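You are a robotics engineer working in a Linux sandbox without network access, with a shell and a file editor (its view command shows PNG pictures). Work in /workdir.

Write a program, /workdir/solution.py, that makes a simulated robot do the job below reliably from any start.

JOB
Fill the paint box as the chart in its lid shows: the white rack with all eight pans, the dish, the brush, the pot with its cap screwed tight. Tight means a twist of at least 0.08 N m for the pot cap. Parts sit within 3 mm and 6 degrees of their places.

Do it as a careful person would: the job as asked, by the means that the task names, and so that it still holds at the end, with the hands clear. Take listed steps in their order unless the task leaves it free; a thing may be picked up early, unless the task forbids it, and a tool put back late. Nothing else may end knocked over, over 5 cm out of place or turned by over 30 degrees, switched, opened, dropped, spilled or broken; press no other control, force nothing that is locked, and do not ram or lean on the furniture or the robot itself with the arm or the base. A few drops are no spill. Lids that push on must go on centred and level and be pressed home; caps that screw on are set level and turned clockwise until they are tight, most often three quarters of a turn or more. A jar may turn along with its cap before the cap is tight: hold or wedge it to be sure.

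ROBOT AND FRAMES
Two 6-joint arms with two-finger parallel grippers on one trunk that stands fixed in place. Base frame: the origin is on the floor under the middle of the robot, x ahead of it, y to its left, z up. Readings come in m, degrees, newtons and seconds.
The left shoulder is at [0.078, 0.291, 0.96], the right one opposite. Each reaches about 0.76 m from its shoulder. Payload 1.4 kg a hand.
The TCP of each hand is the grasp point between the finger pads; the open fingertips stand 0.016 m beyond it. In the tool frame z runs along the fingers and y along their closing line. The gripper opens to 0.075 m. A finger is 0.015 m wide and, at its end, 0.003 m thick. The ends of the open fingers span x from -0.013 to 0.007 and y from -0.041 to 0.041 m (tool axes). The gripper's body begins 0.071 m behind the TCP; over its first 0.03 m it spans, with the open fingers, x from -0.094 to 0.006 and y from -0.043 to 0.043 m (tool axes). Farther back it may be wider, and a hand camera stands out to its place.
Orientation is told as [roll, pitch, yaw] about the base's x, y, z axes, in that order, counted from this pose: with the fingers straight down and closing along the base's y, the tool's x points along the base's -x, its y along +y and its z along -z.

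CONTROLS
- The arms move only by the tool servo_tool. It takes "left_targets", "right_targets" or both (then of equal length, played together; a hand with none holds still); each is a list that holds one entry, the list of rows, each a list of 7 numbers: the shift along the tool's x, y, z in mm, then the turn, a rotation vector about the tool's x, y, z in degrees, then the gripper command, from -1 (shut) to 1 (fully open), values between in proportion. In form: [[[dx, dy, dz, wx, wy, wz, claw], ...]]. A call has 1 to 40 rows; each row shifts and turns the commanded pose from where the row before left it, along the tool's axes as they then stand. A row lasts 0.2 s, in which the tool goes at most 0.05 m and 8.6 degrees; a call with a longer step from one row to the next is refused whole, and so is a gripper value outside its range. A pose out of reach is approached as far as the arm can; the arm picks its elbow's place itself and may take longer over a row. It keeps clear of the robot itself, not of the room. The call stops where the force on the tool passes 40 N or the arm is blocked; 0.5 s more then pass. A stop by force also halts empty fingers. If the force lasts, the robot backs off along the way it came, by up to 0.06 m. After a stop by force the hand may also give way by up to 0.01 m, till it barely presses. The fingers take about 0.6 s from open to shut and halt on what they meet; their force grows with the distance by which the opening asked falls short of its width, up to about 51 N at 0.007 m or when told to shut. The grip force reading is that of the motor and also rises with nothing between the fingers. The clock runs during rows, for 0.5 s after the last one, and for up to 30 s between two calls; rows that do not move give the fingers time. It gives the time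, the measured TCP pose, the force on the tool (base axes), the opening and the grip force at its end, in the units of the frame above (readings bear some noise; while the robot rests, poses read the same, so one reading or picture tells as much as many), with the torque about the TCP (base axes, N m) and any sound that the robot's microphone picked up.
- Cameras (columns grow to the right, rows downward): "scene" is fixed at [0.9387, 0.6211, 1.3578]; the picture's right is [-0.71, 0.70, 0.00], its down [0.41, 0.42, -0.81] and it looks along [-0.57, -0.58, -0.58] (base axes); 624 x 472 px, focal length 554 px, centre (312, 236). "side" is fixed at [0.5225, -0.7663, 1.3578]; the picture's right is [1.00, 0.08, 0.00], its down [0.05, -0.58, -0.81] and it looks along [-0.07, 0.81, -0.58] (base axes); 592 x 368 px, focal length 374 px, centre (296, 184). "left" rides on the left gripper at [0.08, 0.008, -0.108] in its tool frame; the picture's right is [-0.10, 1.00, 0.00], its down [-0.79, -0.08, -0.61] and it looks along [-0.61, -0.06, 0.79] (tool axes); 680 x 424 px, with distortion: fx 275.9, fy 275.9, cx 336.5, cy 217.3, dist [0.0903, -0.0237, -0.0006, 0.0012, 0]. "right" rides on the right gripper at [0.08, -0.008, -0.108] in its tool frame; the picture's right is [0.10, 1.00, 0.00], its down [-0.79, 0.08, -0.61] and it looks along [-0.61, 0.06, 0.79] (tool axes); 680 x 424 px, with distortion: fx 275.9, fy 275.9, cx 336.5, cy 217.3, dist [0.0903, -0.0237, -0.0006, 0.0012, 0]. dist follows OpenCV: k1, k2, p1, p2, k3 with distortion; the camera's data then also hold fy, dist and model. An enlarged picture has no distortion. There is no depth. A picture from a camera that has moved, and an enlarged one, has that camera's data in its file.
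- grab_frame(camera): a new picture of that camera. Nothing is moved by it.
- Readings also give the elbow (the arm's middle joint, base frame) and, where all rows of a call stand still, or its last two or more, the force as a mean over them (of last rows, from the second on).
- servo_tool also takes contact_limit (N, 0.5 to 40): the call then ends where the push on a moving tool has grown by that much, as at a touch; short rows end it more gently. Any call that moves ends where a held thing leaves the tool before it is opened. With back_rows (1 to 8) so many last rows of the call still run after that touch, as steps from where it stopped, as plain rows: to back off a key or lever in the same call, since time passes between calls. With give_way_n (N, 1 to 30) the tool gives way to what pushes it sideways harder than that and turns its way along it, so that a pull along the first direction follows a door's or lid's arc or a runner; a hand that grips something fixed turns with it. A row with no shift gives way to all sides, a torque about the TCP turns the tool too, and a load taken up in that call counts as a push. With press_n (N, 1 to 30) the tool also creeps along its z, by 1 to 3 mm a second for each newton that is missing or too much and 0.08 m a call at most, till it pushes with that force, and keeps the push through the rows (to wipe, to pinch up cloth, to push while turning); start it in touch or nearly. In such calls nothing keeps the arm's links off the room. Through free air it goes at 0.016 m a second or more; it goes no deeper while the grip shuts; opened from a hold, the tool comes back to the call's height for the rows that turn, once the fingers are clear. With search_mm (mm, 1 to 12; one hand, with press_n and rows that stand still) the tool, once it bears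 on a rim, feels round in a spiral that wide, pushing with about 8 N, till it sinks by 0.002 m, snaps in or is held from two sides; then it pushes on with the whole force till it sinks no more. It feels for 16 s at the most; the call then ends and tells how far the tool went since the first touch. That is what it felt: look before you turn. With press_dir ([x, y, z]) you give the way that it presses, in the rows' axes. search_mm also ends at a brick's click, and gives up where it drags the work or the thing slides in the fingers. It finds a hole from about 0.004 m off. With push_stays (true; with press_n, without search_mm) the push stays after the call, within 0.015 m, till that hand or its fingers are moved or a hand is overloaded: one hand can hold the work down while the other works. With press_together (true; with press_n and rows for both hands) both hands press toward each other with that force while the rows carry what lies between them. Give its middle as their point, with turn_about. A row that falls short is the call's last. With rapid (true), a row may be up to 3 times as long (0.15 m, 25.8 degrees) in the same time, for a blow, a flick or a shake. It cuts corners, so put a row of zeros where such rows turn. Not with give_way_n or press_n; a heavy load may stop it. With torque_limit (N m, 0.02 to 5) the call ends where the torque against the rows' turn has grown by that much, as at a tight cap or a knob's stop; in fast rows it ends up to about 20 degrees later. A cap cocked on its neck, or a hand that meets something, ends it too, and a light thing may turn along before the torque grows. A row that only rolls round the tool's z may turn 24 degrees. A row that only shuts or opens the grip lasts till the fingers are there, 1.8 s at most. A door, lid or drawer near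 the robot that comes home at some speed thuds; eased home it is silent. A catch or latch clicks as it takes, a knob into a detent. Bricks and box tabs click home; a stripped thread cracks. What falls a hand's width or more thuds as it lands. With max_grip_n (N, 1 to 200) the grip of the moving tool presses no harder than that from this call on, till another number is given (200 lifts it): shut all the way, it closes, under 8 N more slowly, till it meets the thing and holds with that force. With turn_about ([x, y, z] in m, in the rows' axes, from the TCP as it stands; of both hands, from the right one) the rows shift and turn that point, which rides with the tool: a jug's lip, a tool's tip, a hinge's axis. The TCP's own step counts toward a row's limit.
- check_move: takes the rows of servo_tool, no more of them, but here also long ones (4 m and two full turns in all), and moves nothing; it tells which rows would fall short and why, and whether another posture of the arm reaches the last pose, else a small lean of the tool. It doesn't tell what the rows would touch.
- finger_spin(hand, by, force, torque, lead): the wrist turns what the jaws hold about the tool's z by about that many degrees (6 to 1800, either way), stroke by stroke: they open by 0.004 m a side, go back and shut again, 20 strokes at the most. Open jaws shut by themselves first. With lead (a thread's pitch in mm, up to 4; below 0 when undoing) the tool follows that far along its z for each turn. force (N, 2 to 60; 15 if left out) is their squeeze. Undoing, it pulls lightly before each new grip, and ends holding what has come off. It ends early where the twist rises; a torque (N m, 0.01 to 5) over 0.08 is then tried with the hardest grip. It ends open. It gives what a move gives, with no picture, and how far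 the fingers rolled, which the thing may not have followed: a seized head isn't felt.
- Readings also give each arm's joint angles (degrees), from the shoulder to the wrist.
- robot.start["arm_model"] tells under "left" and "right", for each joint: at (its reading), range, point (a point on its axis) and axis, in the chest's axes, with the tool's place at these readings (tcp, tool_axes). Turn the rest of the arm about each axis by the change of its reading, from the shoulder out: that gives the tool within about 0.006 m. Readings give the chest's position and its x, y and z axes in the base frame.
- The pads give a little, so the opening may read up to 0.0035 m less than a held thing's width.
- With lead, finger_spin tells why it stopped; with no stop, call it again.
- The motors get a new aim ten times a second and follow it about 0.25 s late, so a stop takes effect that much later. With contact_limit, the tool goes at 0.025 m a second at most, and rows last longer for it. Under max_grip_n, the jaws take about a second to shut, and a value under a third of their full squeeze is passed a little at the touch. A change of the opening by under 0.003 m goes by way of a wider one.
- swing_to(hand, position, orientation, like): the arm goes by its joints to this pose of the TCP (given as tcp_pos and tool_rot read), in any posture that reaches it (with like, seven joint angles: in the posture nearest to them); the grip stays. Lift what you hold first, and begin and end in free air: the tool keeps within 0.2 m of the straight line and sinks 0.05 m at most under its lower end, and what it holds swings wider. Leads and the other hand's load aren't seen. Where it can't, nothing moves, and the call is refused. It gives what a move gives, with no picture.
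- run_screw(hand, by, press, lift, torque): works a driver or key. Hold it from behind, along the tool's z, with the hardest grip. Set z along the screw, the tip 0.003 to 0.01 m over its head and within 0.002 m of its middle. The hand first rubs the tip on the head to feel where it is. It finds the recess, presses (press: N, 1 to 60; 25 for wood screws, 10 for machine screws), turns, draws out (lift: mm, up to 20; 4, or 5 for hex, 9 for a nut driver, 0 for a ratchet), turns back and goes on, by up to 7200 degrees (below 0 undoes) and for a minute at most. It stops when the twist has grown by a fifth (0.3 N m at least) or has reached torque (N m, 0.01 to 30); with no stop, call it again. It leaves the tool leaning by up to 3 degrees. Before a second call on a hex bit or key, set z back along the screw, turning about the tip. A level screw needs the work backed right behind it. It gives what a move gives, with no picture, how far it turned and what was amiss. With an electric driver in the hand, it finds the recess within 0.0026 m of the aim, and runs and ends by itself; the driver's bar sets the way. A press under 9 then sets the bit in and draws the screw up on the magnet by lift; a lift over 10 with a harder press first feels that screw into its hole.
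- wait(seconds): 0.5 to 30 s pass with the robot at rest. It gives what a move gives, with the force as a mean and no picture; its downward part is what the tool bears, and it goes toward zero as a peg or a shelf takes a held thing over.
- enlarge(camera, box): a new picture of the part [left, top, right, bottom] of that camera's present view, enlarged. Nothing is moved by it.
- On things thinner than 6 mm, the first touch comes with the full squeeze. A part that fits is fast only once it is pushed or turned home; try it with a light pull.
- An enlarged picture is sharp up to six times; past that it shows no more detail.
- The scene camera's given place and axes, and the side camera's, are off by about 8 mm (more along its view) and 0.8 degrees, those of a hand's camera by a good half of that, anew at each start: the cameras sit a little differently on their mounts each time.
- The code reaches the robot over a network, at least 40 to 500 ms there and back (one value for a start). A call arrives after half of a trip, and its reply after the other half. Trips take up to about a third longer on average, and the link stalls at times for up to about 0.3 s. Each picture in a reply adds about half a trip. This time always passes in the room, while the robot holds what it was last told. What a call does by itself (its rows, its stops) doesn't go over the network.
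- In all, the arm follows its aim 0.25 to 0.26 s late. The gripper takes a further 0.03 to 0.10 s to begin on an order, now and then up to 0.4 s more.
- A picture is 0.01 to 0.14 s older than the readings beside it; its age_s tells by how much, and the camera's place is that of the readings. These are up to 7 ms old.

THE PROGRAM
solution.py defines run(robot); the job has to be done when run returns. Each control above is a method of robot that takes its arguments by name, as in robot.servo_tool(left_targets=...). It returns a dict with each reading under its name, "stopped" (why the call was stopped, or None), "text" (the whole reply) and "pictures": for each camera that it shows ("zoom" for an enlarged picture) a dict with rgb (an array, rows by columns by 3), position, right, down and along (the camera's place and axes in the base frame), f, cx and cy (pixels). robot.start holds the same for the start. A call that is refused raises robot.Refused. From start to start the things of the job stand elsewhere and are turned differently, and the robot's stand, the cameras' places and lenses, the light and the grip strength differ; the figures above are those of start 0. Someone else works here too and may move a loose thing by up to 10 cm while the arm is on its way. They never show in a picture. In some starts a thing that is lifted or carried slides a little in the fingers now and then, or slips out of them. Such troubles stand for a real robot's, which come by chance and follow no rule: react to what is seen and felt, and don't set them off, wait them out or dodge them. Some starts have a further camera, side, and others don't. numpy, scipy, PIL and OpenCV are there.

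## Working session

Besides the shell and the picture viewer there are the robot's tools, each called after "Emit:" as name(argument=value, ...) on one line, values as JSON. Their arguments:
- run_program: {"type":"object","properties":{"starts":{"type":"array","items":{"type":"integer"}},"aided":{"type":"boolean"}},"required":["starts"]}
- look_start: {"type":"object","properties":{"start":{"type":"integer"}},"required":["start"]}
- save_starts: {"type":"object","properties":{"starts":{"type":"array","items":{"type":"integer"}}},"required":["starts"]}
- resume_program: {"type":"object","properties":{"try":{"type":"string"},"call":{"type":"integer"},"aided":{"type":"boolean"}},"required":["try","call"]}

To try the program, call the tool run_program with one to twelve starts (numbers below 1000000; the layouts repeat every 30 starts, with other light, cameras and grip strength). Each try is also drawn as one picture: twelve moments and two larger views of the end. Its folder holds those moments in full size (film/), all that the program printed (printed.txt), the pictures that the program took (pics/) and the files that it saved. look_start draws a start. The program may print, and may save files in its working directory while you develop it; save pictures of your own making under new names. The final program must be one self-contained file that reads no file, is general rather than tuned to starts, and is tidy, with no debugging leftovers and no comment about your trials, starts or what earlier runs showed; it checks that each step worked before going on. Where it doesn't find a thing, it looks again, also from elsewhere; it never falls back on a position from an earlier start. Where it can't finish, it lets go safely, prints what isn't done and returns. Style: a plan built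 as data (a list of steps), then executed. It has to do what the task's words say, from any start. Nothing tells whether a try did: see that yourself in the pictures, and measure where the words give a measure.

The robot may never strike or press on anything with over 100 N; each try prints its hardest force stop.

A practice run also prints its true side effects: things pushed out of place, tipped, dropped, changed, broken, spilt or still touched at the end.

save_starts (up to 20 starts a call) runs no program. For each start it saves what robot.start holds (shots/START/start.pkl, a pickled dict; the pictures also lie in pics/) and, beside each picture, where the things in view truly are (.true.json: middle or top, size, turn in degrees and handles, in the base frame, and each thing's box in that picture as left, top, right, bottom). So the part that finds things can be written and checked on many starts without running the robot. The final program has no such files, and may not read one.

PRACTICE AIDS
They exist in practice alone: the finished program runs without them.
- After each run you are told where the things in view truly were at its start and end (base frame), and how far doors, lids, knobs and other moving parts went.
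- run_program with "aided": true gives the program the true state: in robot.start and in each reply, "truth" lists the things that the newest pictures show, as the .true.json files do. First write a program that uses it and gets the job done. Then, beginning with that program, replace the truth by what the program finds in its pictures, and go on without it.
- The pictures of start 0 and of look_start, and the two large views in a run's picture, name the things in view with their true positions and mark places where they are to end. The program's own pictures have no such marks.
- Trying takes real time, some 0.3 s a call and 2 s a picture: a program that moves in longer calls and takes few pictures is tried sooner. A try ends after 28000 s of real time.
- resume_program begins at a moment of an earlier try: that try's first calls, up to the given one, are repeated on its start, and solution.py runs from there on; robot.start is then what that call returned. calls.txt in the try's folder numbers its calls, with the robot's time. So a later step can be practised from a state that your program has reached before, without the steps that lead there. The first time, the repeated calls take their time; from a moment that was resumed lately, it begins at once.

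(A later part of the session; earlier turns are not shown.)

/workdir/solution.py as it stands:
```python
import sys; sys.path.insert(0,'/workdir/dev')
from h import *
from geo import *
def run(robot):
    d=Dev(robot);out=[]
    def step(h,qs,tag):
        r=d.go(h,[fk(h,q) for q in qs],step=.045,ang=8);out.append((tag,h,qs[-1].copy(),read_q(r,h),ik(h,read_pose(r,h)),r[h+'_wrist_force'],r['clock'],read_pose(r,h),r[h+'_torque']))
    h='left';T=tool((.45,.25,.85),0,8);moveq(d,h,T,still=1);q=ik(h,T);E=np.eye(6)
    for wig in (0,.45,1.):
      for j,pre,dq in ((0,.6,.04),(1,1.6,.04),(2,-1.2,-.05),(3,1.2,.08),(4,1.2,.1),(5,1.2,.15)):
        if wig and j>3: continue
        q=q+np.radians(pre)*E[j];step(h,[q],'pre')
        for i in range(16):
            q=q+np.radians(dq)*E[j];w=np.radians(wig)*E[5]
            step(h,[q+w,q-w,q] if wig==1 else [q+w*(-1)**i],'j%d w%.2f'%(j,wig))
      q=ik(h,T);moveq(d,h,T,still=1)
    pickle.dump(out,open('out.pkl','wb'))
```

```bash
cd /workdir && ls -la . src dev tools && cat src/a_frames.py
```

```text
.:
total 48
drwxr-xr-x 10 agent agent 4096 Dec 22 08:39 .
drwxr-xr-x 22 root  root  4096 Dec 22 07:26 ..
drwxr-xr-x  3 agent agent 4096 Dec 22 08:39 dev
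drwxr-xr-x  2 agent agent 4096 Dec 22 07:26 pics
drwxr-xr-x 18 agent agent 4096 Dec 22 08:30 runs
drwxr-xr-x 22 agent agent 4096 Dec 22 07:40 shots
-rw-r--r--  1 agent agent  865 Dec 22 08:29 solution.py
drwxr-xr-x  2 agent agent 4096 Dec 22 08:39 src
drwxr-xr-x  3 agent agent 4096 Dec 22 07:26 start0
drwxr-xr-x  2 agent agent 4096 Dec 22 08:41 tools
drwxr-xr-x  2 agent agent 4096 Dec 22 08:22 view

dev:
total 60
drwxr-xr-x  3 agent agent  4096 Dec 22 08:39 .
drwxr-xr-x 10 agent agent  4096 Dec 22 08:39 ..
-rw-r--r--  1 agent agent  1120 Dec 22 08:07 G.json
drwxr-xr-x  2 agent agent  4096 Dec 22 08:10 __pycache__
-rw-r--r--  1 agent agent  3876 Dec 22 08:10 geo.py
-rw-r--r--  1 agent agent  3255 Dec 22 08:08 h.py
-rw-r--r--  1 agent agent  2976 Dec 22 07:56 kin.py
-rw-r--r--  1 agent agent 17015 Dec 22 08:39 sol.py
-rw-r--r--  1 agent agent 11995 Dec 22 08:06 vis.py

src:
total 32
drwxr-xr-x  2 agent agent 4096 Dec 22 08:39 .
drwxr-xr-x 10 agent agent 4096 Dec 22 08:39 ..
-rw-r--r--  1 agent agent 5085 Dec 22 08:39 a_frames.py
-rw-r--r--  1 agent agent 8445 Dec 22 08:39 b_shapes.py
-rw-r--r--  1 agent agent 3481 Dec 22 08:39 d_parts.py

tools:
total 132
drwxr-xr-x  2 agent agent 4096 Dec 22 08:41 .
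drwxr-xr-x 10 agent agent 4096 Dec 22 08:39 ..
-rw-r--r--  1 agent agent 4228 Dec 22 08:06 ba.py
-rw-r--r--  1 agent agent  283 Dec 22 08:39 build.py
-rw-r--r--  1 agent agent  310 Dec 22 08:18 c0.py
-rw-r--r--  1 agent agent 3632 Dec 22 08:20 c1.py
-rw-r--r--  1 agent agent 2919 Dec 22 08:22 c2.py
-rw-r--r--  1 agent agent 2800 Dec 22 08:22 c3.py
-rw-r--r--  1 agent agent  215 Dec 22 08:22 c4.py
-rw-r--r--  1 agent agent  783 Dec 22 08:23 c5.py
-rw-r--r--  1 agent agent  687 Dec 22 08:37 col.py
-rw-r--r--  1 agent agent  978 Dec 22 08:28 d1.py
-rw-r--r--  1 agent agent  460 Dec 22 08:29 d2.py
-rw-r--r--  1 agent agent  634 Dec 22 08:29 d3.py
-rw-r--r--  1 agent agent  293 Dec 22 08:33 d4.py
-rw-r--r--  1 agent agent 1615 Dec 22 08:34 d5.py
-rw-r--r--  1 agent agent  823 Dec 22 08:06 f1.py
-rw-r--r--  1 agent agent 4308 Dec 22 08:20 fb.py
-rw-r--r--  1 agent agent  945 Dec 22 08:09 g1.py
-rw-r--r--  1 agent agent  305 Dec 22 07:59 j1.py
-rw-r--r--  1 agent agent  549 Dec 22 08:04 j2.py
-rw-r--r--  1 agent agent 1201 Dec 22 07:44 k1.py
-rw-r--r--  1 agent agent  642 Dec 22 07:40 mont.py
-rw-r--r--  1 agent agent 1947 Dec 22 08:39 reach.py
-rw-r--r--  1 agent agent 1747 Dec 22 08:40 reach2.py
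-rw-r--r--  1 agent agent 1442 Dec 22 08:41 reach3.py
-rw-r--r--  1 agent agent 1095 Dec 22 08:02 rect.py
-rw-r--r--  1 agent agent  562 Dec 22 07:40 summ.py
-rw-r--r--  1 agent agent  845 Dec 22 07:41 summ2.py
-rw-r--r--  1 agent agent  257 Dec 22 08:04 tags.py
-rw-r--r--  1 agent agent  590 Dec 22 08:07 v1.py
"""Fills the paint box as the chart in its lid shows.

The parts are found by colour and measured by fitting their edges to the pictures. One Kalman
filter holds the places of the parts together with the errors of the arms and the cameras. The job
is a list of steps (see make_plan); each is carried out, looked at, and repeated if it did not hold.
Lengths are in metres, except in the tables of shapes and grips, which are in millimetres.
"""
import itertools
from collections import namedtuple

import cv2
import numpy as np
from scipy.optimize import linear_sum_assignment
from scipy.spatial import ConvexHull
from scipy.spatial.transform import Rotation

MM = 1e-3
DEG = np.pi / 180
TABLE = 0.76
SIDE = {"left": 1, "right": -1}
UP = np.array([0.0, 0.0, 1.0])


class Trouble(Exception):
    """A step could not be carried out as planned."""


# ---------------------------------------------------------------- poses and the arms' kinematics

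DOWN = np.diag([-1.0, 1.0, -1.0])
LIMITS = np.array([[-148, 173], [-88, 118], [2, 175], [-88, 88], [2, 178], [-118, 118]]) * DEG
UPPER_ARM, FOREARM, FOREARM_BEND = 0.264, np.hypot(0.245, 0.06), np.arctan2(0.245, 0.06)
WRIST_TO_TCP = np.array([0.1663, 0.0, -0.044])


def turn(vector):
    return cv2.Rodrigues(np.asarray(vector, float))[0]


def turn_vector(R):
    return Rotation.from_matrix(R).as_rotvec()


def Rx(a):
    return np.array([[1, 0, 0], [0, np.cos(a), -np.sin(a)], [0, np.sin(a), np.cos(a)]])


def Ry(a):
    return np.array([[np.cos(a), 0, np.sin(a)], [0, 1, 0], [-np.sin(a), 0, np.cos(a)]])


def Rz(a):
    return np.array([[np.cos(a), -np.sin(a), 0], [np.sin(a), np.cos(a), 0], [0, 0, 1]])


def pose(R=np.eye(3), p=(0, 0, 0)):
    T = np.eye(4)
    T[:3, :3], T[:3, 3] = R, p
    return T


def shift(x=0.0, y=0.0, z=0.0):
    return pose(p=(x, y, z))


def on_table(x, y, yaw):
    return pose(Rz(yaw), (x, y, TABLE))


def yaw_of(T):
    return np.arctan2(T[1, 0], T[0, 0])


def inverse(T):
    return pose(T[:3, :3].T, -T[:3, :3].T @ T[:3, 3])


def apply(T, points):
    return points @ T[:3, :3].T + T[:3, 3]


def nudge(T, twist):
    """T shifted, and turned about its own origin, along the outer axes."""
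    return pose(turn(twist[3:]) @ T[:3, :3], T[:3, 3] + twist[:3])


def offset(T, origin):
    """The twist that nudges origin to T."""
    return np.r_[T[:3, 3] - origin[:3, 3], turn_vector(T[:3, :3] @ origin[:3, :3].T)]


def lever(arm):
    """Carries a twist over to a point that lies `arm` from its pivot."""
    A = np.eye(6)
    A[:3, 3:] = np.cross(arm, np.eye(3))
    return A


def spread(xy, z, tilt, yaw):
    """The covariance of a twist from its deviations in mm and degrees."""
    return np.diag([xy * MM, xy * MM, z * MM, tilt * DEG, tilt * DEG, yaw * DEG]) ** 2


def tool_axes(heading, lean):
    """Fingers down, leaning towards the heading, and closing across it."""
    return Rz(heading) @ Ry(-lean) @ DOWN


def shoulder(hand):
    return np.array([0.06, 0.3 * SIDE[hand], 0.96])


def links(hand, q):
    """The frames of the six joints and of the TCP."""
    s = SIDE[hand]
    steps = (pose(Rz(-s * q[0]), shoulder(hand)), pose(Ry(q[1]), (0.02, 0, 0)),
             pose(Ry(q[2] - np.pi / 2), (0, 0, UPPER_ARM)), pose(Ry(q[3]), (0.245, 0, 0.06)),
             pose(Rz(s * (q[4] - np.pi / 2)), (0.074, 0, 0)), pose(Rx(-s * q[5])),
             pose(Ry(np.pi / 2), WRIST_TO_TCP))
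    return np.array(list(itertools.accumulate(steps, np.matmul)))


def forward(hand, q):
    return links(hand, q)[-1]


def jacobian(hand, q, point):
    """The twist at a point of the hand for a turn of each joint."""
    F, s = links(hand, q), SIDE[hand]
    axes = np.array([-s * F[0, :3, 2], F[1, :3, 1], F[2, :3, 1], F[3, :3, 1], s * F[4, :3, 2], -s * F[5, :3, 0]])
    return np.vstack([np.cross(axes, point - F[:6, :3, 3]).T, axes.T])


def joints(hand, T):
    """The joint angles for a pose of the TCP, or None if it is too far."""
    s = SIDE[hand]
    R = T[:3, :3] @ Ry(-np.pi / 2)
    wrist = T[:3, 3] - R @ WRIST_TO_TCP - shoulder(hand)
    heading = np.arctan2(wrist[1], wrist[0])
    R = Rz(-heading) @ R
    yaw, pitch = np.arcsin(np.clip(R[1, 0], -1, 1)), np.arctan2(-R[2, 0], R[0, 0])
    R = Rz(-yaw) @ Ry(-pitch) @ R
    out, up = np.hypot(*wrist[:2]) - 0.02 - 0.074 * np.cos(pitch), wrist[2] + 0.074 * np.sin(pitch)
    cosine = (out ** 2 + up ** 2 - UPPER_ARM ** 2 - FOREARM ** 2) / (2 * UPPER_ARM * FOREARM)
    if abs(cosine) > 1:
        return None
    bend = np.arccos(cosine)
    lift = np.arctan2(out, up) - np.arctan2(FOREARM * np.sin(bend), UPPER_ARM + FOREARM * cosine)
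    elbow = bend - FOREARM_BEND + np.pi / 2
    return np.array([-s * heading, lift, elbow, pitch - lift - elbow + np.pi / 2,
                     np.pi / 2 + s * yaw, -s * np.arctan2(R[2, 1], R[1, 1])])


def room(q):
    """Degrees that a posture keeps from the joints' stops and from the stretched arm."""
    if q is None:
        return -1.0
    stretch = q[2] + FOREARM_BEND - np.pi / 2 - 12 * DEG
    return min((q - LIMITS[:, 0]).min(), (LIMITS[:, 1] - q).min(), stretch / 2) / DEG
```

```bash
cd /workdir && cat src/b_shapes.py && cat src/d_parts.py
```

```text
# ---------------------------------------------------------------- shapes of the parts and the hand

COLOURS = {
    "table": (170, 98, 28), "white": (205, 185, 150), "hollow": (165, 145, 115), "wood": (78, 50, 32),
    "lining": (170, 145, 100), "brass": (170, 115, 20), "teal": (36, 100, 76), "handle": (165, 40, 28),
    "steel": (160, 140, 110), "hair": (85, 48, 28), "hand": (42, 35, 28), "paper": (150, 130, 95),
    "yellow": (225, 170, 25), "orange": (225, 95, 28), "red": (185, 35, 28), "pink": (228, 130, 128),
    "purple": (90, 42, 85), "blue": (42, 72, 125), "green": (52, 105, 42), "black": (48, 42, 34)}
PAINTS = ("yellow", "orange", "red", "pink", "purple", "blue", "green", "black")


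class Shape:
    """A union of convex solids, each given by its corners and material, with points along its edges."""

    def __init__(self, solids, step):
        planes, first, materials, points, tangents, skin = [], [], [], [], [], []
        for corners, material in solids:
            corners = np.asarray(corners, float) * MM
            hull = ConvexHull(corners)
            _, faces, face_of = np.unique(hull.equations.round(5) + 0.0, axis=0, return_index=True, return_inverse=True)
            face_of = face_of.ravel()
            first.append(len(planes))
            planes += list(hull.equations[faces])
            materials += [material] * len(faces)
            for i, k in np.argwhere(face_of[:, None] < face_of[hull.neighbors]):
                a, b = corners[np.delete(hull.simplices[i], k)]
                length = np.linalg.norm(b - a)
                if length > 0.4 * step * MM:
                    n = max(1, round(length / (step * MM)))
                    points.append(a + np.outer((np.arange(n) + 0.5) / n, b - a))
                    tangents.append(np.tile((b - a) / length, (n, 1)))
            skin += list(corners[hull.simplices])
        self.planes, self.first = np.array(planes, np.float32), np.array(first)
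        self.solid_of = np.searchsorted(self.first, np.arange(len(planes)), side="right") - 1
        self.materials, self.triangles = np.array(materials), np.array(skin)
        self.low, self.high = self.triangles.min((0, 1)), self.triangles.max((0, 1))
        self.middle, self.radius = (self.low + self.high) / 2, np.linalg.norm(self.high - self.low) / 2
        points, tangents = np.vstack(points), np.vstack(tangents)
        across = np.cross(tangents, [0.31, 0.53, 0.79])
        across /= np.linalg.norm(across, axis=1)[:, None]
        around = [np.cos(a) * across + np.sin(a) * np.cross(tangents, across) for a in np.arange(8) * np.pi / 4]
        exposed = np.any([self.distance(points + 0.1 * MM * way) > 0 for way in around], axis=0)
        self.points, self.tangents = points[exposed], tangents[exposed]

    def distance(self, points):
        heights = points.astype(np.float32) @ self.planes[:, :3].T + self.planes[:, 3]
        return np.maximum.reduceat(heights, self.first, axis=1).min(1)

    def cast(self, eye, rays):
        """How far each ray goes before it hits, and the face that it hits."""
        slope = rays.astype(np.float32) @ self.planes[:, :3].T
        with np.errstate(divide="ignore", invalid="ignore"):
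            t = -(self.planes[:, :3] @ eye + self.planes[:, 3]).astype(np.float32) / slope
        entry = np.where(slope < 0, t, np.float32(0))
        near = np.maximum.reduceat(entry, self.first, axis=1)
        far = np.minimum.reduceat(np.where(slope < 0, np.float32(9), t), self.first, axis=1)
        near[(near > far) | (near <= 0)] = 9
        return near.min(1), np.where(self.solid_of == near.argmin(1)[:, None], entry, -1).argmax(1)

    def skin(self, gap):
        """Points all over the surface, about `gap` apart."""
        weights = np.array([(i, j, 12 - i - j) for i in range(13) for j in range(13 - i)]) / 12
        points = (weights @ self.triangles).reshape(-1, 3)
        points = np.vstack([self.triangles.reshape(-1, 3), points[self.distance(points) > -0.1 * MM]])
        return points[np.unique(np.floor(points / gap), axis=0, return_index=True)[1]]


def block(xs, ys, zs, material):
    return [(list(itertools.product(xs, ys, zs)), material)]


def slab(hx, hy, z0, z1, material):
    return block((-hx, hx), (-hy, hy), (z0, z1), material)


def walls(x, y, hx, hy, z0, z1, thick, material, bevel=0.0, drop=0.0):
    """Four walls round an opening of half-sizes hx and hy, bevelled on the inside."""
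    section = [(0, z0), (0, z1 - drop), (bevel, z1), (thick, z1), (thick, z0)]
    ring = [(1, 1), (-1, 1), (-1, -1), (1, -1)]
    return [([(x + sx * (hx + out), y + sy * (hy + out), z) for sx, sy in (ring[k - 1], ring[k])
              for out, z in section], material) for k in range(4)]


def lathe(profile, material, sides=16):
    angles = np.arange(sides) * 2 * np.pi / sides
    return [([(r * np.cos(a), r * np.sin(a), z) for r, z in profile for a in angles], material)]


def tube(inner, outer, z0, z1, material, sides=20):
    angles = np.arange(sides + 1) * 2 * np.pi / sides
    return [([(r * np.cos(a), r * np.sin(a), z) for a in angles[k:k + 2] for r in (inner, outer)
              for z in (z0, z1)], material) for k in range(sides)]


def placed(T, solids):
    return [(apply(T, np.asarray(corners, float) * MM) / MM, material) for corners, material in solids]


# The box's x points from its front to its hinge; long things lie along their own y; z is 0 underneath.
LINING = 8.2
WELLS = [side * (20.5 + 25.5 * k) for side, k in [(1, 3), (1, 2), (1, 1), (1, 0), (-1, 0), (-1, 1), (-1, 2), (-1, 3)]]
POCKETS = {"rack": (39.5, 0, 18.3, 111.4, 13.2), "dish": (-8, -30, 18.3, 60.5, 12.2),
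           "pot": (-21, 85, 20.3, 20.3, 16.2), "brush": (-48, -30, 9.6, 81.4, 10.8)}
HINGE = pose(Ry(110 * DEG), (0.0695, 0, 0.018))
BRUSH_AXIS = pose(Rx(-np.pi / 2), (0, 0, 0.006))


def box_shape():
    solids = walls(0, 0, 61, 118.3, 0.8, 17.7, 6.7, "wood") + slab(61, 118.3, 0.8, LINING, "lining")
    for x, y, hx, hy, rim in POCKETS.values():
        solids += walls(x, y, hx, hy, LINING, rim, 3.1, "wood", 0.3, 1)
    x = POCKETS["brush"][0]
    for y in (0, -60):
        for xs, zs in (((x - 9.4, x + 9.4), (LINING, 15.7)), ((x - 9.4, x - 6.9), (15.7, 26)), ((x + 6.9, x + 9.4), (15.7, 26))):
            solids += block(xs, (y - 3.9, y + 3.9), zs, "brass")
    return Shape(solids, 4)


def lid_shape():
    return Shape(placed(HINGE, walls(-69.5, 0, 61, 118.3, 0, 30, 6.7, "wood")
                        + block((-137.5, -1.5), (-125, 125), (26, 30), "wood")), 6)


def rack_shape():
    solids = slab(18.1, 109.4, 0.8, 3.4, "hollow") + slab(11.6, 5.3, 3.4, 26.5, "white")
    for y in WELLS:
        solids += walls(0, y, 15.2, 9.5, 3.4, 9.4, 2.9, "white", 0.8, 3.7)
    return Shape(solids, 2.5)


def dish_shape():
    solids = slab(16.3, 58.2, 0.8, 2.3, "hollow")
    for y in (-40.1, 0, 40.1):
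        solids += walls(0, y, 16.3, 18.1, 0.8, 15.8, 1.8, "white")
    return Shape(solids, 2.5)


def brush_shape():
    return Shape(placed(BRUSH_AXIS, lathe([(4, 78), (5.6, 65), (5.6, -38)], "handle")
                        + lathe([(5.5, -38), (4, -58)], "steel")
                        + lathe([(4, -58), (4.3, -65), (0.3, -79)], "hair")), 2.5)


def pan_shape(paint):
    return Shape(slab(14.85, 9.35, 0.8, 14, "white") + slab(14.65, 9.15, 14, 14.3, paint), 1.2)


def pot_shape():
    return Shape(slab(19.9, 19.9, 0.8, 20.1, "teal") + tube(11.6, 14.5, 20.1, 27.8, "teal"), 2)


def cap_shape():
    return Shape(lathe([(18.6, 0.8), (18.6, 10.7), (18.4, 11.5)], "white", 32), 2)


def finger_shape(side):
    """In the tool's frame with the hand shut: sections of z, back x, front x, inner y and outer y."""
    sections = [(16, -5.7, 6.5, 0, 2.85), (-10.4, -27.7, 6.3, 0.5, 7.6), (-20, -37.6, 6.6, 1.5, 11.2),
                (-41.9, -55.4, 6.4, 2.3, 20.5), (-55, -96, 6.5, 2, 26), (-70, -96, 6.5, 2, 26)]
    return Shape([([(x, side * y, z) for z, *sizes in sections[k:k + 2] for x in sizes[:2] for y in sizes[2:]], "hand")
                  for k in range(5)], 1.5)


FINGERS = {side: finger_shape(side) for side in (-1, 1)}
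PALM = Shape(block((-94, 6.5), (-43, 43), (-87, -69), "hand") + block((-72, -16), (-28, 28), (-195, -87), "hand"), 8)
CAMERA = Shape(block((68, 104), (-24, 24), (-140, -103), "hand") + block((-16, 70), (-14, 14), (-135, -108), "hand"), 8)


def hand_items(T, width):
    return [(FINGERS[side], T @ shift(y=side * width / 2)) for side in (-1, 1)] + [(PALM, T)]
# ---------------------------------------------------------------- the parts and how they can be held

# A grip: the headings that the hand may have on the part, the width between the pads, the height of
# the lowest fingertip corner, and how far each finger stands off before it shuts.
Grip = namedtuple("Grip", "headings width tips gap")
# A kind of part: its main colour and that colour's half-sizes and height, the turns that leave it
# looking the same, its grips, and the squeeze in newtons.
Kind = namedtuple("Kind", "colour patch turns grips squeeze")


def spins(count):
    return [pose(Rz(2 * np.pi * k / count)) for k in range(count)]


ROLLS = [shift(z=0.006) @ pose(Ry(a * DEG)) @ shift(z=-0.006) for a in (0, -12, 12, -24, 24, -36, 36)]
KINDS = {
    "box": Kind("lining", (60, 118, 9), spins(1), [], 0),
    "rack": Kind("white", (18, 111, 8), spins(2), [Grip((0,), 10.6, 20.5, 5), Grip((90,), 23.3, 15, 5)], 40),
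    "dish": Kind("white", (18, 60, 12), spins(2), [Grip((0,), 42, 7.5, 5), Grip((90,), 36, 7.5, 6)], 25),
    "brush": Kind("handle", (5, 60, 8), ROLLS, [Grip((90, -90), 11.5, 2, 7)], 20),
    "pot": Kind("teal", (20, 20, 20), spins(4), [Grip((0,), 40, 10.5, 7)], 25),
    "cap": Kind("white", (15, 15, 12), spins(24), [Grip((0,), 37, 4, 7)], 25),
    "pan": Kind(None, (13, 8, 15), spins(2), [Grip((0,), 19, 7.5, 6), Grip((90,), 30, 7.5, 6)], 20)}
LEANS = np.array([0, 8, 16, 24, 30, 36, 42, -10, -20]) * DEG
PAD = np.array([-0.001, 0, 0.0115])
TIP_CORNERS = np.array([[-0.0057, 0, 0.016], [0.0065, 0, 0.016]])


def grasps(kind):
    """Each way to hold a part: the grip, its lean, and the tool's pose in the part's frame."""
    for grip in kind.grips:
        for heading, lean in itertools.product(grip.headings, LEANS):
            R = tool_axes(heading * DEG, lean)
            yield grip, lean, pose(R, (*-(R @ PAD)[:2], grip.tips * MM - (TIP_CORNERS @ R[2]).min()))


def with_margin(points):
    return np.c_[points, np.minimum(0.06 * np.linalg.norm(points - [0, 0, 0.016], axis=1), 0.008)]


FINGER_SKIN = {side: with_margin(np.vstack([shape.skin(0.009), shape.points[shape.points[:, 2] > -0.005][::2]]))
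               for side, shape in FINGERS.items()}
BODY_SKIN = with_margin(np.vstack([PALM.skin(0.014), CAMERA.skin(0.014)]))
# Points and radii along the forearm and the wrist's motors, by link.
ARM_BALLS = {2: [(0.245 * t, 0, 0.06, 0.045) for t in (0.4, 0.6, 0.8, 1)],
             3: [(0.074, 0, z, 0.04) for z in (0, 0.03, 0.06)] + [(0.035, 0, 0.06, 0.04)]}


def body_points(hand, q, width):
    """Points on the arm and the hand, each with the distance that it should keep from things."""
    frames = links(hand, q)
    skin = np.vstack([FINGER_SKIN[side] + [0, side * width / 2, 0, 0] for side in (-1, 1)] + [BODY_SKIN])
    groups = [(frames[-1], skin)] + [(frames[link], np.array(balls)) for link, balls in ARM_BALLS.items()]
    return np.vstack([np.c_[apply(T, points[:, :3]), points[:, 3]] for T, points in groups])


def clearance(points, obstacles, enough=0.02):
    """The least room that points with margins have to the table and the obstacles."""
    least = min(enough, (points[:, 2] - points[:, 3]).min() - TABLE)
    for shape, T in obstacles:
        local = apply(inverse(T), points[:, :3])
        near = np.maximum(shape.low - local, local - shape.high).max(1) - points[:, 3] < least
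        if near.any():
            least = min(least, (shape.distance(local[near]) - points[near, 3]).min())
    return least
```

```bash
cd /workdir && cat dev/vis.py && cat tools/build.py
```

```text
import cv2
from scipy.spatial import ConvexHull
from kin import *
MM=1e-3
COLOUR=dict(table=(170,98,28),white=(205,185,150),wood=(78,50,32),lining=(170,145,100),brass=(170,115,20),teal=(36,100,76),
  handle=(165,40,28),steel=(160,140,110),hair=(85,48,28),finger=(42,35,28),paint=(100,100,100),paper=(150,130,95),
  yellow=(225,170,25),orange=(225,95,28),red=(185,35,28),pink=(228,130,128),purple=(90,42,85),blue=(42,72,125),green=(52,105,42),black=(48,42,34))
class Shape:
    """Convex solids (corners in mm, material, round) with points along their edges."""
    def __init__(self,solids,step=2.0):
        planes,first,self.material,pts,tans,smooth=[],[],[],[],[],[]
        for corners,material,*rest in solids:
            v=np.asarray(corners,float)*MM
            hull=ConvexHull(v)
            _,keep,group=np.unique(hull.equations.round(5)+0.0,axis=0,return_index=True,return_inverse=True)
            group=group.ravel()
            first.append(len(planes)); planes+=list(hull.equations[keep]); self.material+=[material]*len(keep)
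            for i,(tri,near) in enumerate(zip(hull.simplices,hull.neighbors)):
                for k,j in enumerate(near):
                    if j>i and group[i]!=group[j]:
                        a,b=v[np.delete(tri,k)]; length=np.linalg.norm(b-a); n=int(round(length/(step*MM)))
                        if length<0.4*step*MM: continue
                        n=max(n,1)
                        pts.append(a+np.outer((np.arange(n)+.5)/n,b-a)); tans.append(np.tile((b-a)/length,(n,1)))
        self.planes=np.array(planes,np.float32); self.first=np.array(first); self.material=np.array(self.material)
        self.last=np.r_[self.first[1:],len(planes)]
        self.corners=[np.asarray(s[0],float)*MM for s in solids]
        self.lo=np.array([c.min(0) for c in self.corners]); self.hi=np.array([c.max(0) for c in self.corners])
        pts,tans=np.vstack(pts),np.vstack(tans)
        side=np.cross(tans,[.31,.53,.79]); side/=np.linalg.norm(side,axis=1)[:,None]; up=np.cross(tans,side)
        buried=np.ones(len(pts),bool)
        for a in np.arange(8)*np.pi/4:
            buried&=self.distance(pts+1e-4*(np.cos(a)*side+np.sin(a)*up))<0
        self.points,self.tangents=pts[~buried],tans[~buried]
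    def distance(self,pts):
        return np.maximum.reduceat(pts.astype(np.float32)@self.planes[:,:3].T+self.planes[:,3],self.first,axis=1).min(1)
    def cast(self,T,eye,rays):
        o=T[:3,:3].T@(eye-T[:3,3]); d=(rays@T[:3,:3]).astype(np.float32)
        slope=d@self.planes[:,:3].T
        with np.errstate(divide='ignore',invalid='ignore'):
            t=-(self.planes[:,:3]@o+self.planes[:,3]).astype(np.float32)/slope
        entry=np.where(slope<0,t,np.float32(0))
        near=np.maximum.reduceat(entry,self.first,axis=1); far=np.minimum.reduceat(np.where(slope<0,np.float32(9),t),self.first,axis=1)
        near[(near>far)|(near<=0)]=9
        solid=near.argmin(1); depth=near[np.arange(len(d)),solid]
        index=np.arange(len(self.planes))
        own=(index>=self.first[solid][:,None])&(index<self.last[solid][:,None])
        return depth,np.where(own,entry,-1).argmax(1)
def block(x,y,z,material): return ([(a,b,c) for a in x for b in y for c in z],material)
def frame(cx,cy,hx,hy,section,material):
    ring=[(1,1),(-1,1),(-1,-1),(1,-1)]
    return [([(cx+sx*(hx+o),cy+sy*(hy+o),z) for sx,sy in (ring[k-1],ring[k]) for o,z in section],material) for k in range(4)]
def pocket(cx,cy,hx,hy,z0,z1,wall,bevel,drop,material):
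    return frame(cx,cy,hx,hy,[(0,z0),(0,z1-drop),(bevel,z1),(wall,z1),(wall,z0)],material)
def lathe(profile,material,n=24):
    a=np.arange(n)*2*np.pi/n
    return ([(r*np.cos(t),r*np.sin(t),z) for r,z in profile for t in a],material)
def tube(r0,r1,z0,z1,material,n=20):
    a=np.arange(n)*2*np.pi/n
    return [([(r*np.cos(t),r*np.sin(t),z) for t in (a[k-1],a[k]) for r in (r0,r1) for z in (z0,z1)],material) for k in range(n)]
def moved(solids,T): return [(np.asarray(v,float)@T[:3,:3].T+T[:3,3]/MM,m) for v,m in solids]

class View:
    def __init__(self,pic,gain=None):
        rgb=pic['rgb']; self.f,self.c=float(pic['f']),np.array([pic['cx'],pic['cy']],float)
        if 'dist' in pic:
            K=np.array([[self.f,0,self.c[0]-.5],[0,pic.get('fy',self.f),self.c[1]-.5],[0,0,1]]); N=K.copy(); N[1,1]=self.f
            rgb=cv2.undistort(rgb,K,np.asarray(pic['dist'],float),None,N)
        self.c-=.5
        self.rgb=rgb; self.size=np.array(rgb.shape[1::-1])
        U,_,V=np.linalg.svd(np.c_[pic['right'],pic['down'],pic['along']])
        self.T=pose(U@V,pic['position']); self.gain=np.ones(3) if gain is None else gain
        self.cache={}
    def project(self,X):
        P=(X-self.T[:3,3])@self.T[:3,:3]
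        return self.f*P[...,:2]/np.maximum(P[...,2:],1e-3)+self.c
    def rays(self,uv):
        d=np.concatenate([(uv-self.c)/self.f,np.ones_like(uv[...,:1])],-1)@self.T[:3,:3].T
        return d/np.linalg.norm(d,axis=-1,keepdims=True)
    def inside(self,uv,edge=3): return ((uv>edge)&(uv<self.size-1-edge)).all(-1)
    def sample(self,uv,blur=0.7):
        blur=round(blur,1)
        if blur not in self.cache: self.cache[blur]=cv2.GaussianBlur(self.rgb.astype(np.float32),(0,0),blur)/self.gain.astype(np.float32)
        uv=uv.astype(np.float32)
        return cv2.remap(self.cache[blur],uv[...,0],uv[...,1],cv2.INTER_LINEAR,borderMode=cv2.BORDER_REPLICATE)
def apply(T,X): return X@T[:3,:3].T+T[:3,3]
def trace(view,items,uv):
    rays=view.rays(uv); n=len(uv)
    depth=np.full(n,8.); who=np.full(n,-1); normal=np.tile([0,0,1.],(n,1)); material=np.full(n,'table','U8')
    for k,(shape,T) in enumerate(items):
        mid=apply(T,(shape.lo.min(0)+shape.hi.max(0))/2)-view.T[:3,3]; radius=np.linalg.norm(shape.hi.max(0)-shape.lo.min(0))/2
        sel=np.flatnonzero(mid@mid-(rays@mid)**2<radius**2)
        if len(sel)==0: continue
        d,face=shape.cast(T,view.T[:3,3],rays[sel]); hit=d<depth[sel]; sel,face=sel[hit],face[hit]
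        depth[sel]=d[hit]; who[sel]=k; normal[sel]=shape.planes[face,:3]@T[:3,:3].T; material[sel]=shape.material[face]
    return depth,who,normal,material
def shade(material,normal):
    names,index=np.unique(material,return_inverse=True)
    up=np.clip(normal[:,2],0,1)[:,None]
    return np.array([COLOUR[m] for m in names],float).reshape(-1,3)[index]*(up+(1-up)*np.array([.66,.57,.52]))
class Outline:
    """The edges of a shape that a view should show, with the colour step expected across each."""
    def __init__(self,view,shape,T,others=(),most=700,gap=1.5):
        X=apply(T,shape.points); uv=view.project(X); dist=np.linalg.norm(X-view.T[:3,3],axis=1)
        t=view.project(X+shape.tangents@T[:3,:3].T*1e-4)-uv; length=np.linalg.norm(t,axis=1)
        i=np.flatnonzero(view.inside(uv)&(length*dist/view.f>.25e-4))
        if len(i)>3*most: i=np.sort(np.random.default_rng(0).choice(i,3*most,replace=False))
        uv,dist=uv[i],dist[i]; n=np.c_[-t[i,1],t[i,0]]/length[i,None]; m=len(i)
        depth,who,normal,material=trace(view,[(shape,T),*others],np.vstack([uv-.15*n,uv+.15*n]))
        slack=4e-4+dist/view.f
        on=(np.abs(depth-np.tile(dist,2))<np.tile(slack,2))&(who==0)
        keep=(on[:m]|on[m:])&(np.minimum(depth[:m],depth[m:])>dist-slack)
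        keep&=(material[:m]!=material[m:])|((normal[:m]*normal[m:]).sum(1)<.8)
        i,uv,n=i[keep],uv[keep],n[keep]; m=len(i)
        _,who,normal,material=trace(view,[(shape,T),*others],np.vstack([uv-gap*n,uv+gap*n]))
        colour=shade(material,normal); a,b=colour[:m],colour[m:]
        spread=.05*(a[:,:,None]*a[:,None]+b[:,:,None]*b[:,None])+150*np.eye(3)
        u=np.linalg.solve(spread,(b-a)[:,:,None])[:,:,0]; power=(u*(b-a)).sum(1)
        keep=power>.6
        self.local=shape.points[i[keep]]; self.normal=n[keep]; self.axis=u[keep]/power[keep,None]
        self.weight=np.clip(power[keep]/6,.15,1); self.labels=np.c_[material[:m],material[m:]][keep]
        self.view=view
    def response(self,uv,reach,blur):
        s=np.arange(-reach-2,reach+3)*max(1,blur/1.5)
        prof=(self.view.sample(uv[:,None]+s[None,:,None]*self.normal[:,None],blur)*self.axis[:,None]).sum(2)
        return s[2:-2],(prof[:,3:-1]-prof[:,1:-3])*.7+(prof[:,4:]-prof[:,:-4])*.3
    def match(self,T,reach):
        uv=self.view.project(apply(T,self.local))
        s,r=self.response(uv,reach+1,.7)
        peak=(r[:,1:-1]>=r[:,:-2])&(r[:,1:-1]>r[:,2:])
        k=(np.where(peak,np.clip(r[:,1:-1],0,.5)+.1*r[:,1:-1],0)*np.exp(-.5*(s[1:-1]/(.7*reach))**2)).argmax(1)+1
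        j=np.arange(len(k)); a,b,c=r[j,k-1],r[j,k],r[j,k+1]
        off=s[k]+np.clip(.5*(a-c)/np.minimum(a-2*b+c,-1e-6),-.5,.5)
        return uv+off[:,None]*self.normal,np.clip(b/.3-.2,0,1)*peak[j,k-1]*self.view.inside(uv)
    def jacobian(self,T,pivot):
        v=self.view; X=apply(T,self.local); P=(X-v.T[:3,3])@v.T[:3,:3]
        g=np.c_[self.normal,-(self.normal*P[:,:2]).sum(1)/P[:,2]]*(v.f/P[:,2:])@v.T[:3,:3].T
        return np.c_[g,np.cross(X-pivot,g)]
def nudge(T,d): return pose(rv(d[3:])@T[:3,:3],T[:3,3]+d[:3])
def offset(T,A): return np.r_[T[:3,3]-A[:3,3],lg(T[:3,:3]@A[:3,:3].T)]
def sigma(xy,z,tilt,yaw): return np.array([xy*MM,xy*MM,z*MM,*np.radians([tilt,tilt,yaw])])
class Fit:
    pass
def refine(view,shape,T,prior,cov,others=(),reaches=(8,5,3,3),most=700):
    info0=np.linalg.inv(cov); fit=Fit(); fit.quality=0; fit.T=T; fit.count=0
    for stage,reach in enumerate(reaches):
        if stage in (0,2): o=Outline(view,shape,T,others,most)
        if len(o.local)<12: return fit
        q,strength=o.match(T,reach)
        for it in range(4):
            r=((q-view.project(apply(T,o.local)))*o.normal).sum(1); J=o.jacobian(T,T[:3,3])
            c=max(.8,reach*(.6,.45,.3,.25)[it]); w=o.weight*strength/(1+(r/c)**2)**2
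            w=w*min(1,40/max(w.sum(),1e-9))/.7**2
            info=J.T@(J*w[:,None])
            T=nudge(T,np.linalg.solve(info+info0,J.T@(w*r)-info0@offset(T,prior)))
    r=((q-view.project(apply(T,o.local)))*o.normal).sum(1)
    fit.T,fit.info,fit.outline,fit.count,fit.r,fit.strength,fit.q=T,info,o,len(r),r,strength,q
    fit.quality=float((o.weight*strength*np.exp(-.5*(r/1.3)**2)).sum()/o.weight.sum())
    return fit
def search(view,shape,T,span,turn,others=(),lift=0,most=160):
    """Best of a grid of shifts along the table and turns, from coarse to fine."""
    for level in range(3):
        o=Outline(view,shape,T,others,most*2,gap=2.5)
        if len(o.local)<12: return T,0
        k=np.random.default_rng(0).permutation(len(o.local))[:most]
        X=apply(T,o.local[k])-T[:3,3]; scale=view.f/np.linalg.norm(T[:3,3]-view.T[:3,3])
        step=max(span/7,1.2/scale); radius=np.sqrt((X[:,:2]**2).sum(1).mean())
        g=np.arange(-np.ceil(span/step),np.ceil(span/step)+1)*step; da=min(step/radius,.2); n=np.ceil(turn/da)
        shifts=np.stack(np.meshgrid(g,g,[0]),-1).reshape(-1,3); blur=max(.7,.4*step*scale); best=(-1,None)
        for a in np.arange(-n,n+1)*da:
            uv=view.project((X@Rz(a).T+T[:3,3])[None]+shifts[:,None]); e=o.normal[k]*(1+1.2*blur)
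            r=((view.sample(uv+e,blur)-view.sample(uv-e,blur))*o.axis[k]).sum(2)
            score=(np.clip(r,-.15,.5)*view.inside(uv))@o.weight[k]/o.weight[k].sum()*2
            if score.max()>best[0]: best=(score.max(),np.r_[shifts[score.argmax()],0,0,a])
        T=nudge(T,best[1])
        if step*scale<3.5: break
        span,turn=step*1.5,min(turn,da*1.5)
    return T,best[0]
def draw(view,fits,k=2,crop=True):
    im=cv2.resize(np.ascontiguousarray(view.rgb[:,:,::-1]),None,fx=k,fy=k,interpolation=cv2.INTER_CUBIC);U=[]
    for f in fits:
        if not f.count: continue
        uv=view.project(apply(f.T,f.outline.local));U.append(uv)
        for u,r,s in zip(uv,f.r,f.strength):
            cv2.circle(im,tuple(int(x) for x in (((u+.5)*k-.5)*8).round()),8,(0,255,0) if abs(r)<1.3 and s>.3 else (255,0,255),-1,cv2.LINE_AA,3)
    if crop and U:
        U=np.vstack(U)*k;lo=np.maximum(U.min(0)-25,0).astype(int);hi=(U.max(0)+25).astype(int);im=im[lo[1]:hi[1],lo[0]:hi[0]]
    return im
import glob,sys
src=[open(f).read().strip('\n') for f in sorted(glob.glob('/workdir/src/[a-z]_*.py'))]
text='\n\n\n'.join(src)+'\n'
open('/workdir/dev/sol.py','w').write(text)
if 'final' in sys.argv: open('/workdir/solution.py','w').write(text)
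print(len(text.splitlines()),'lines')
```

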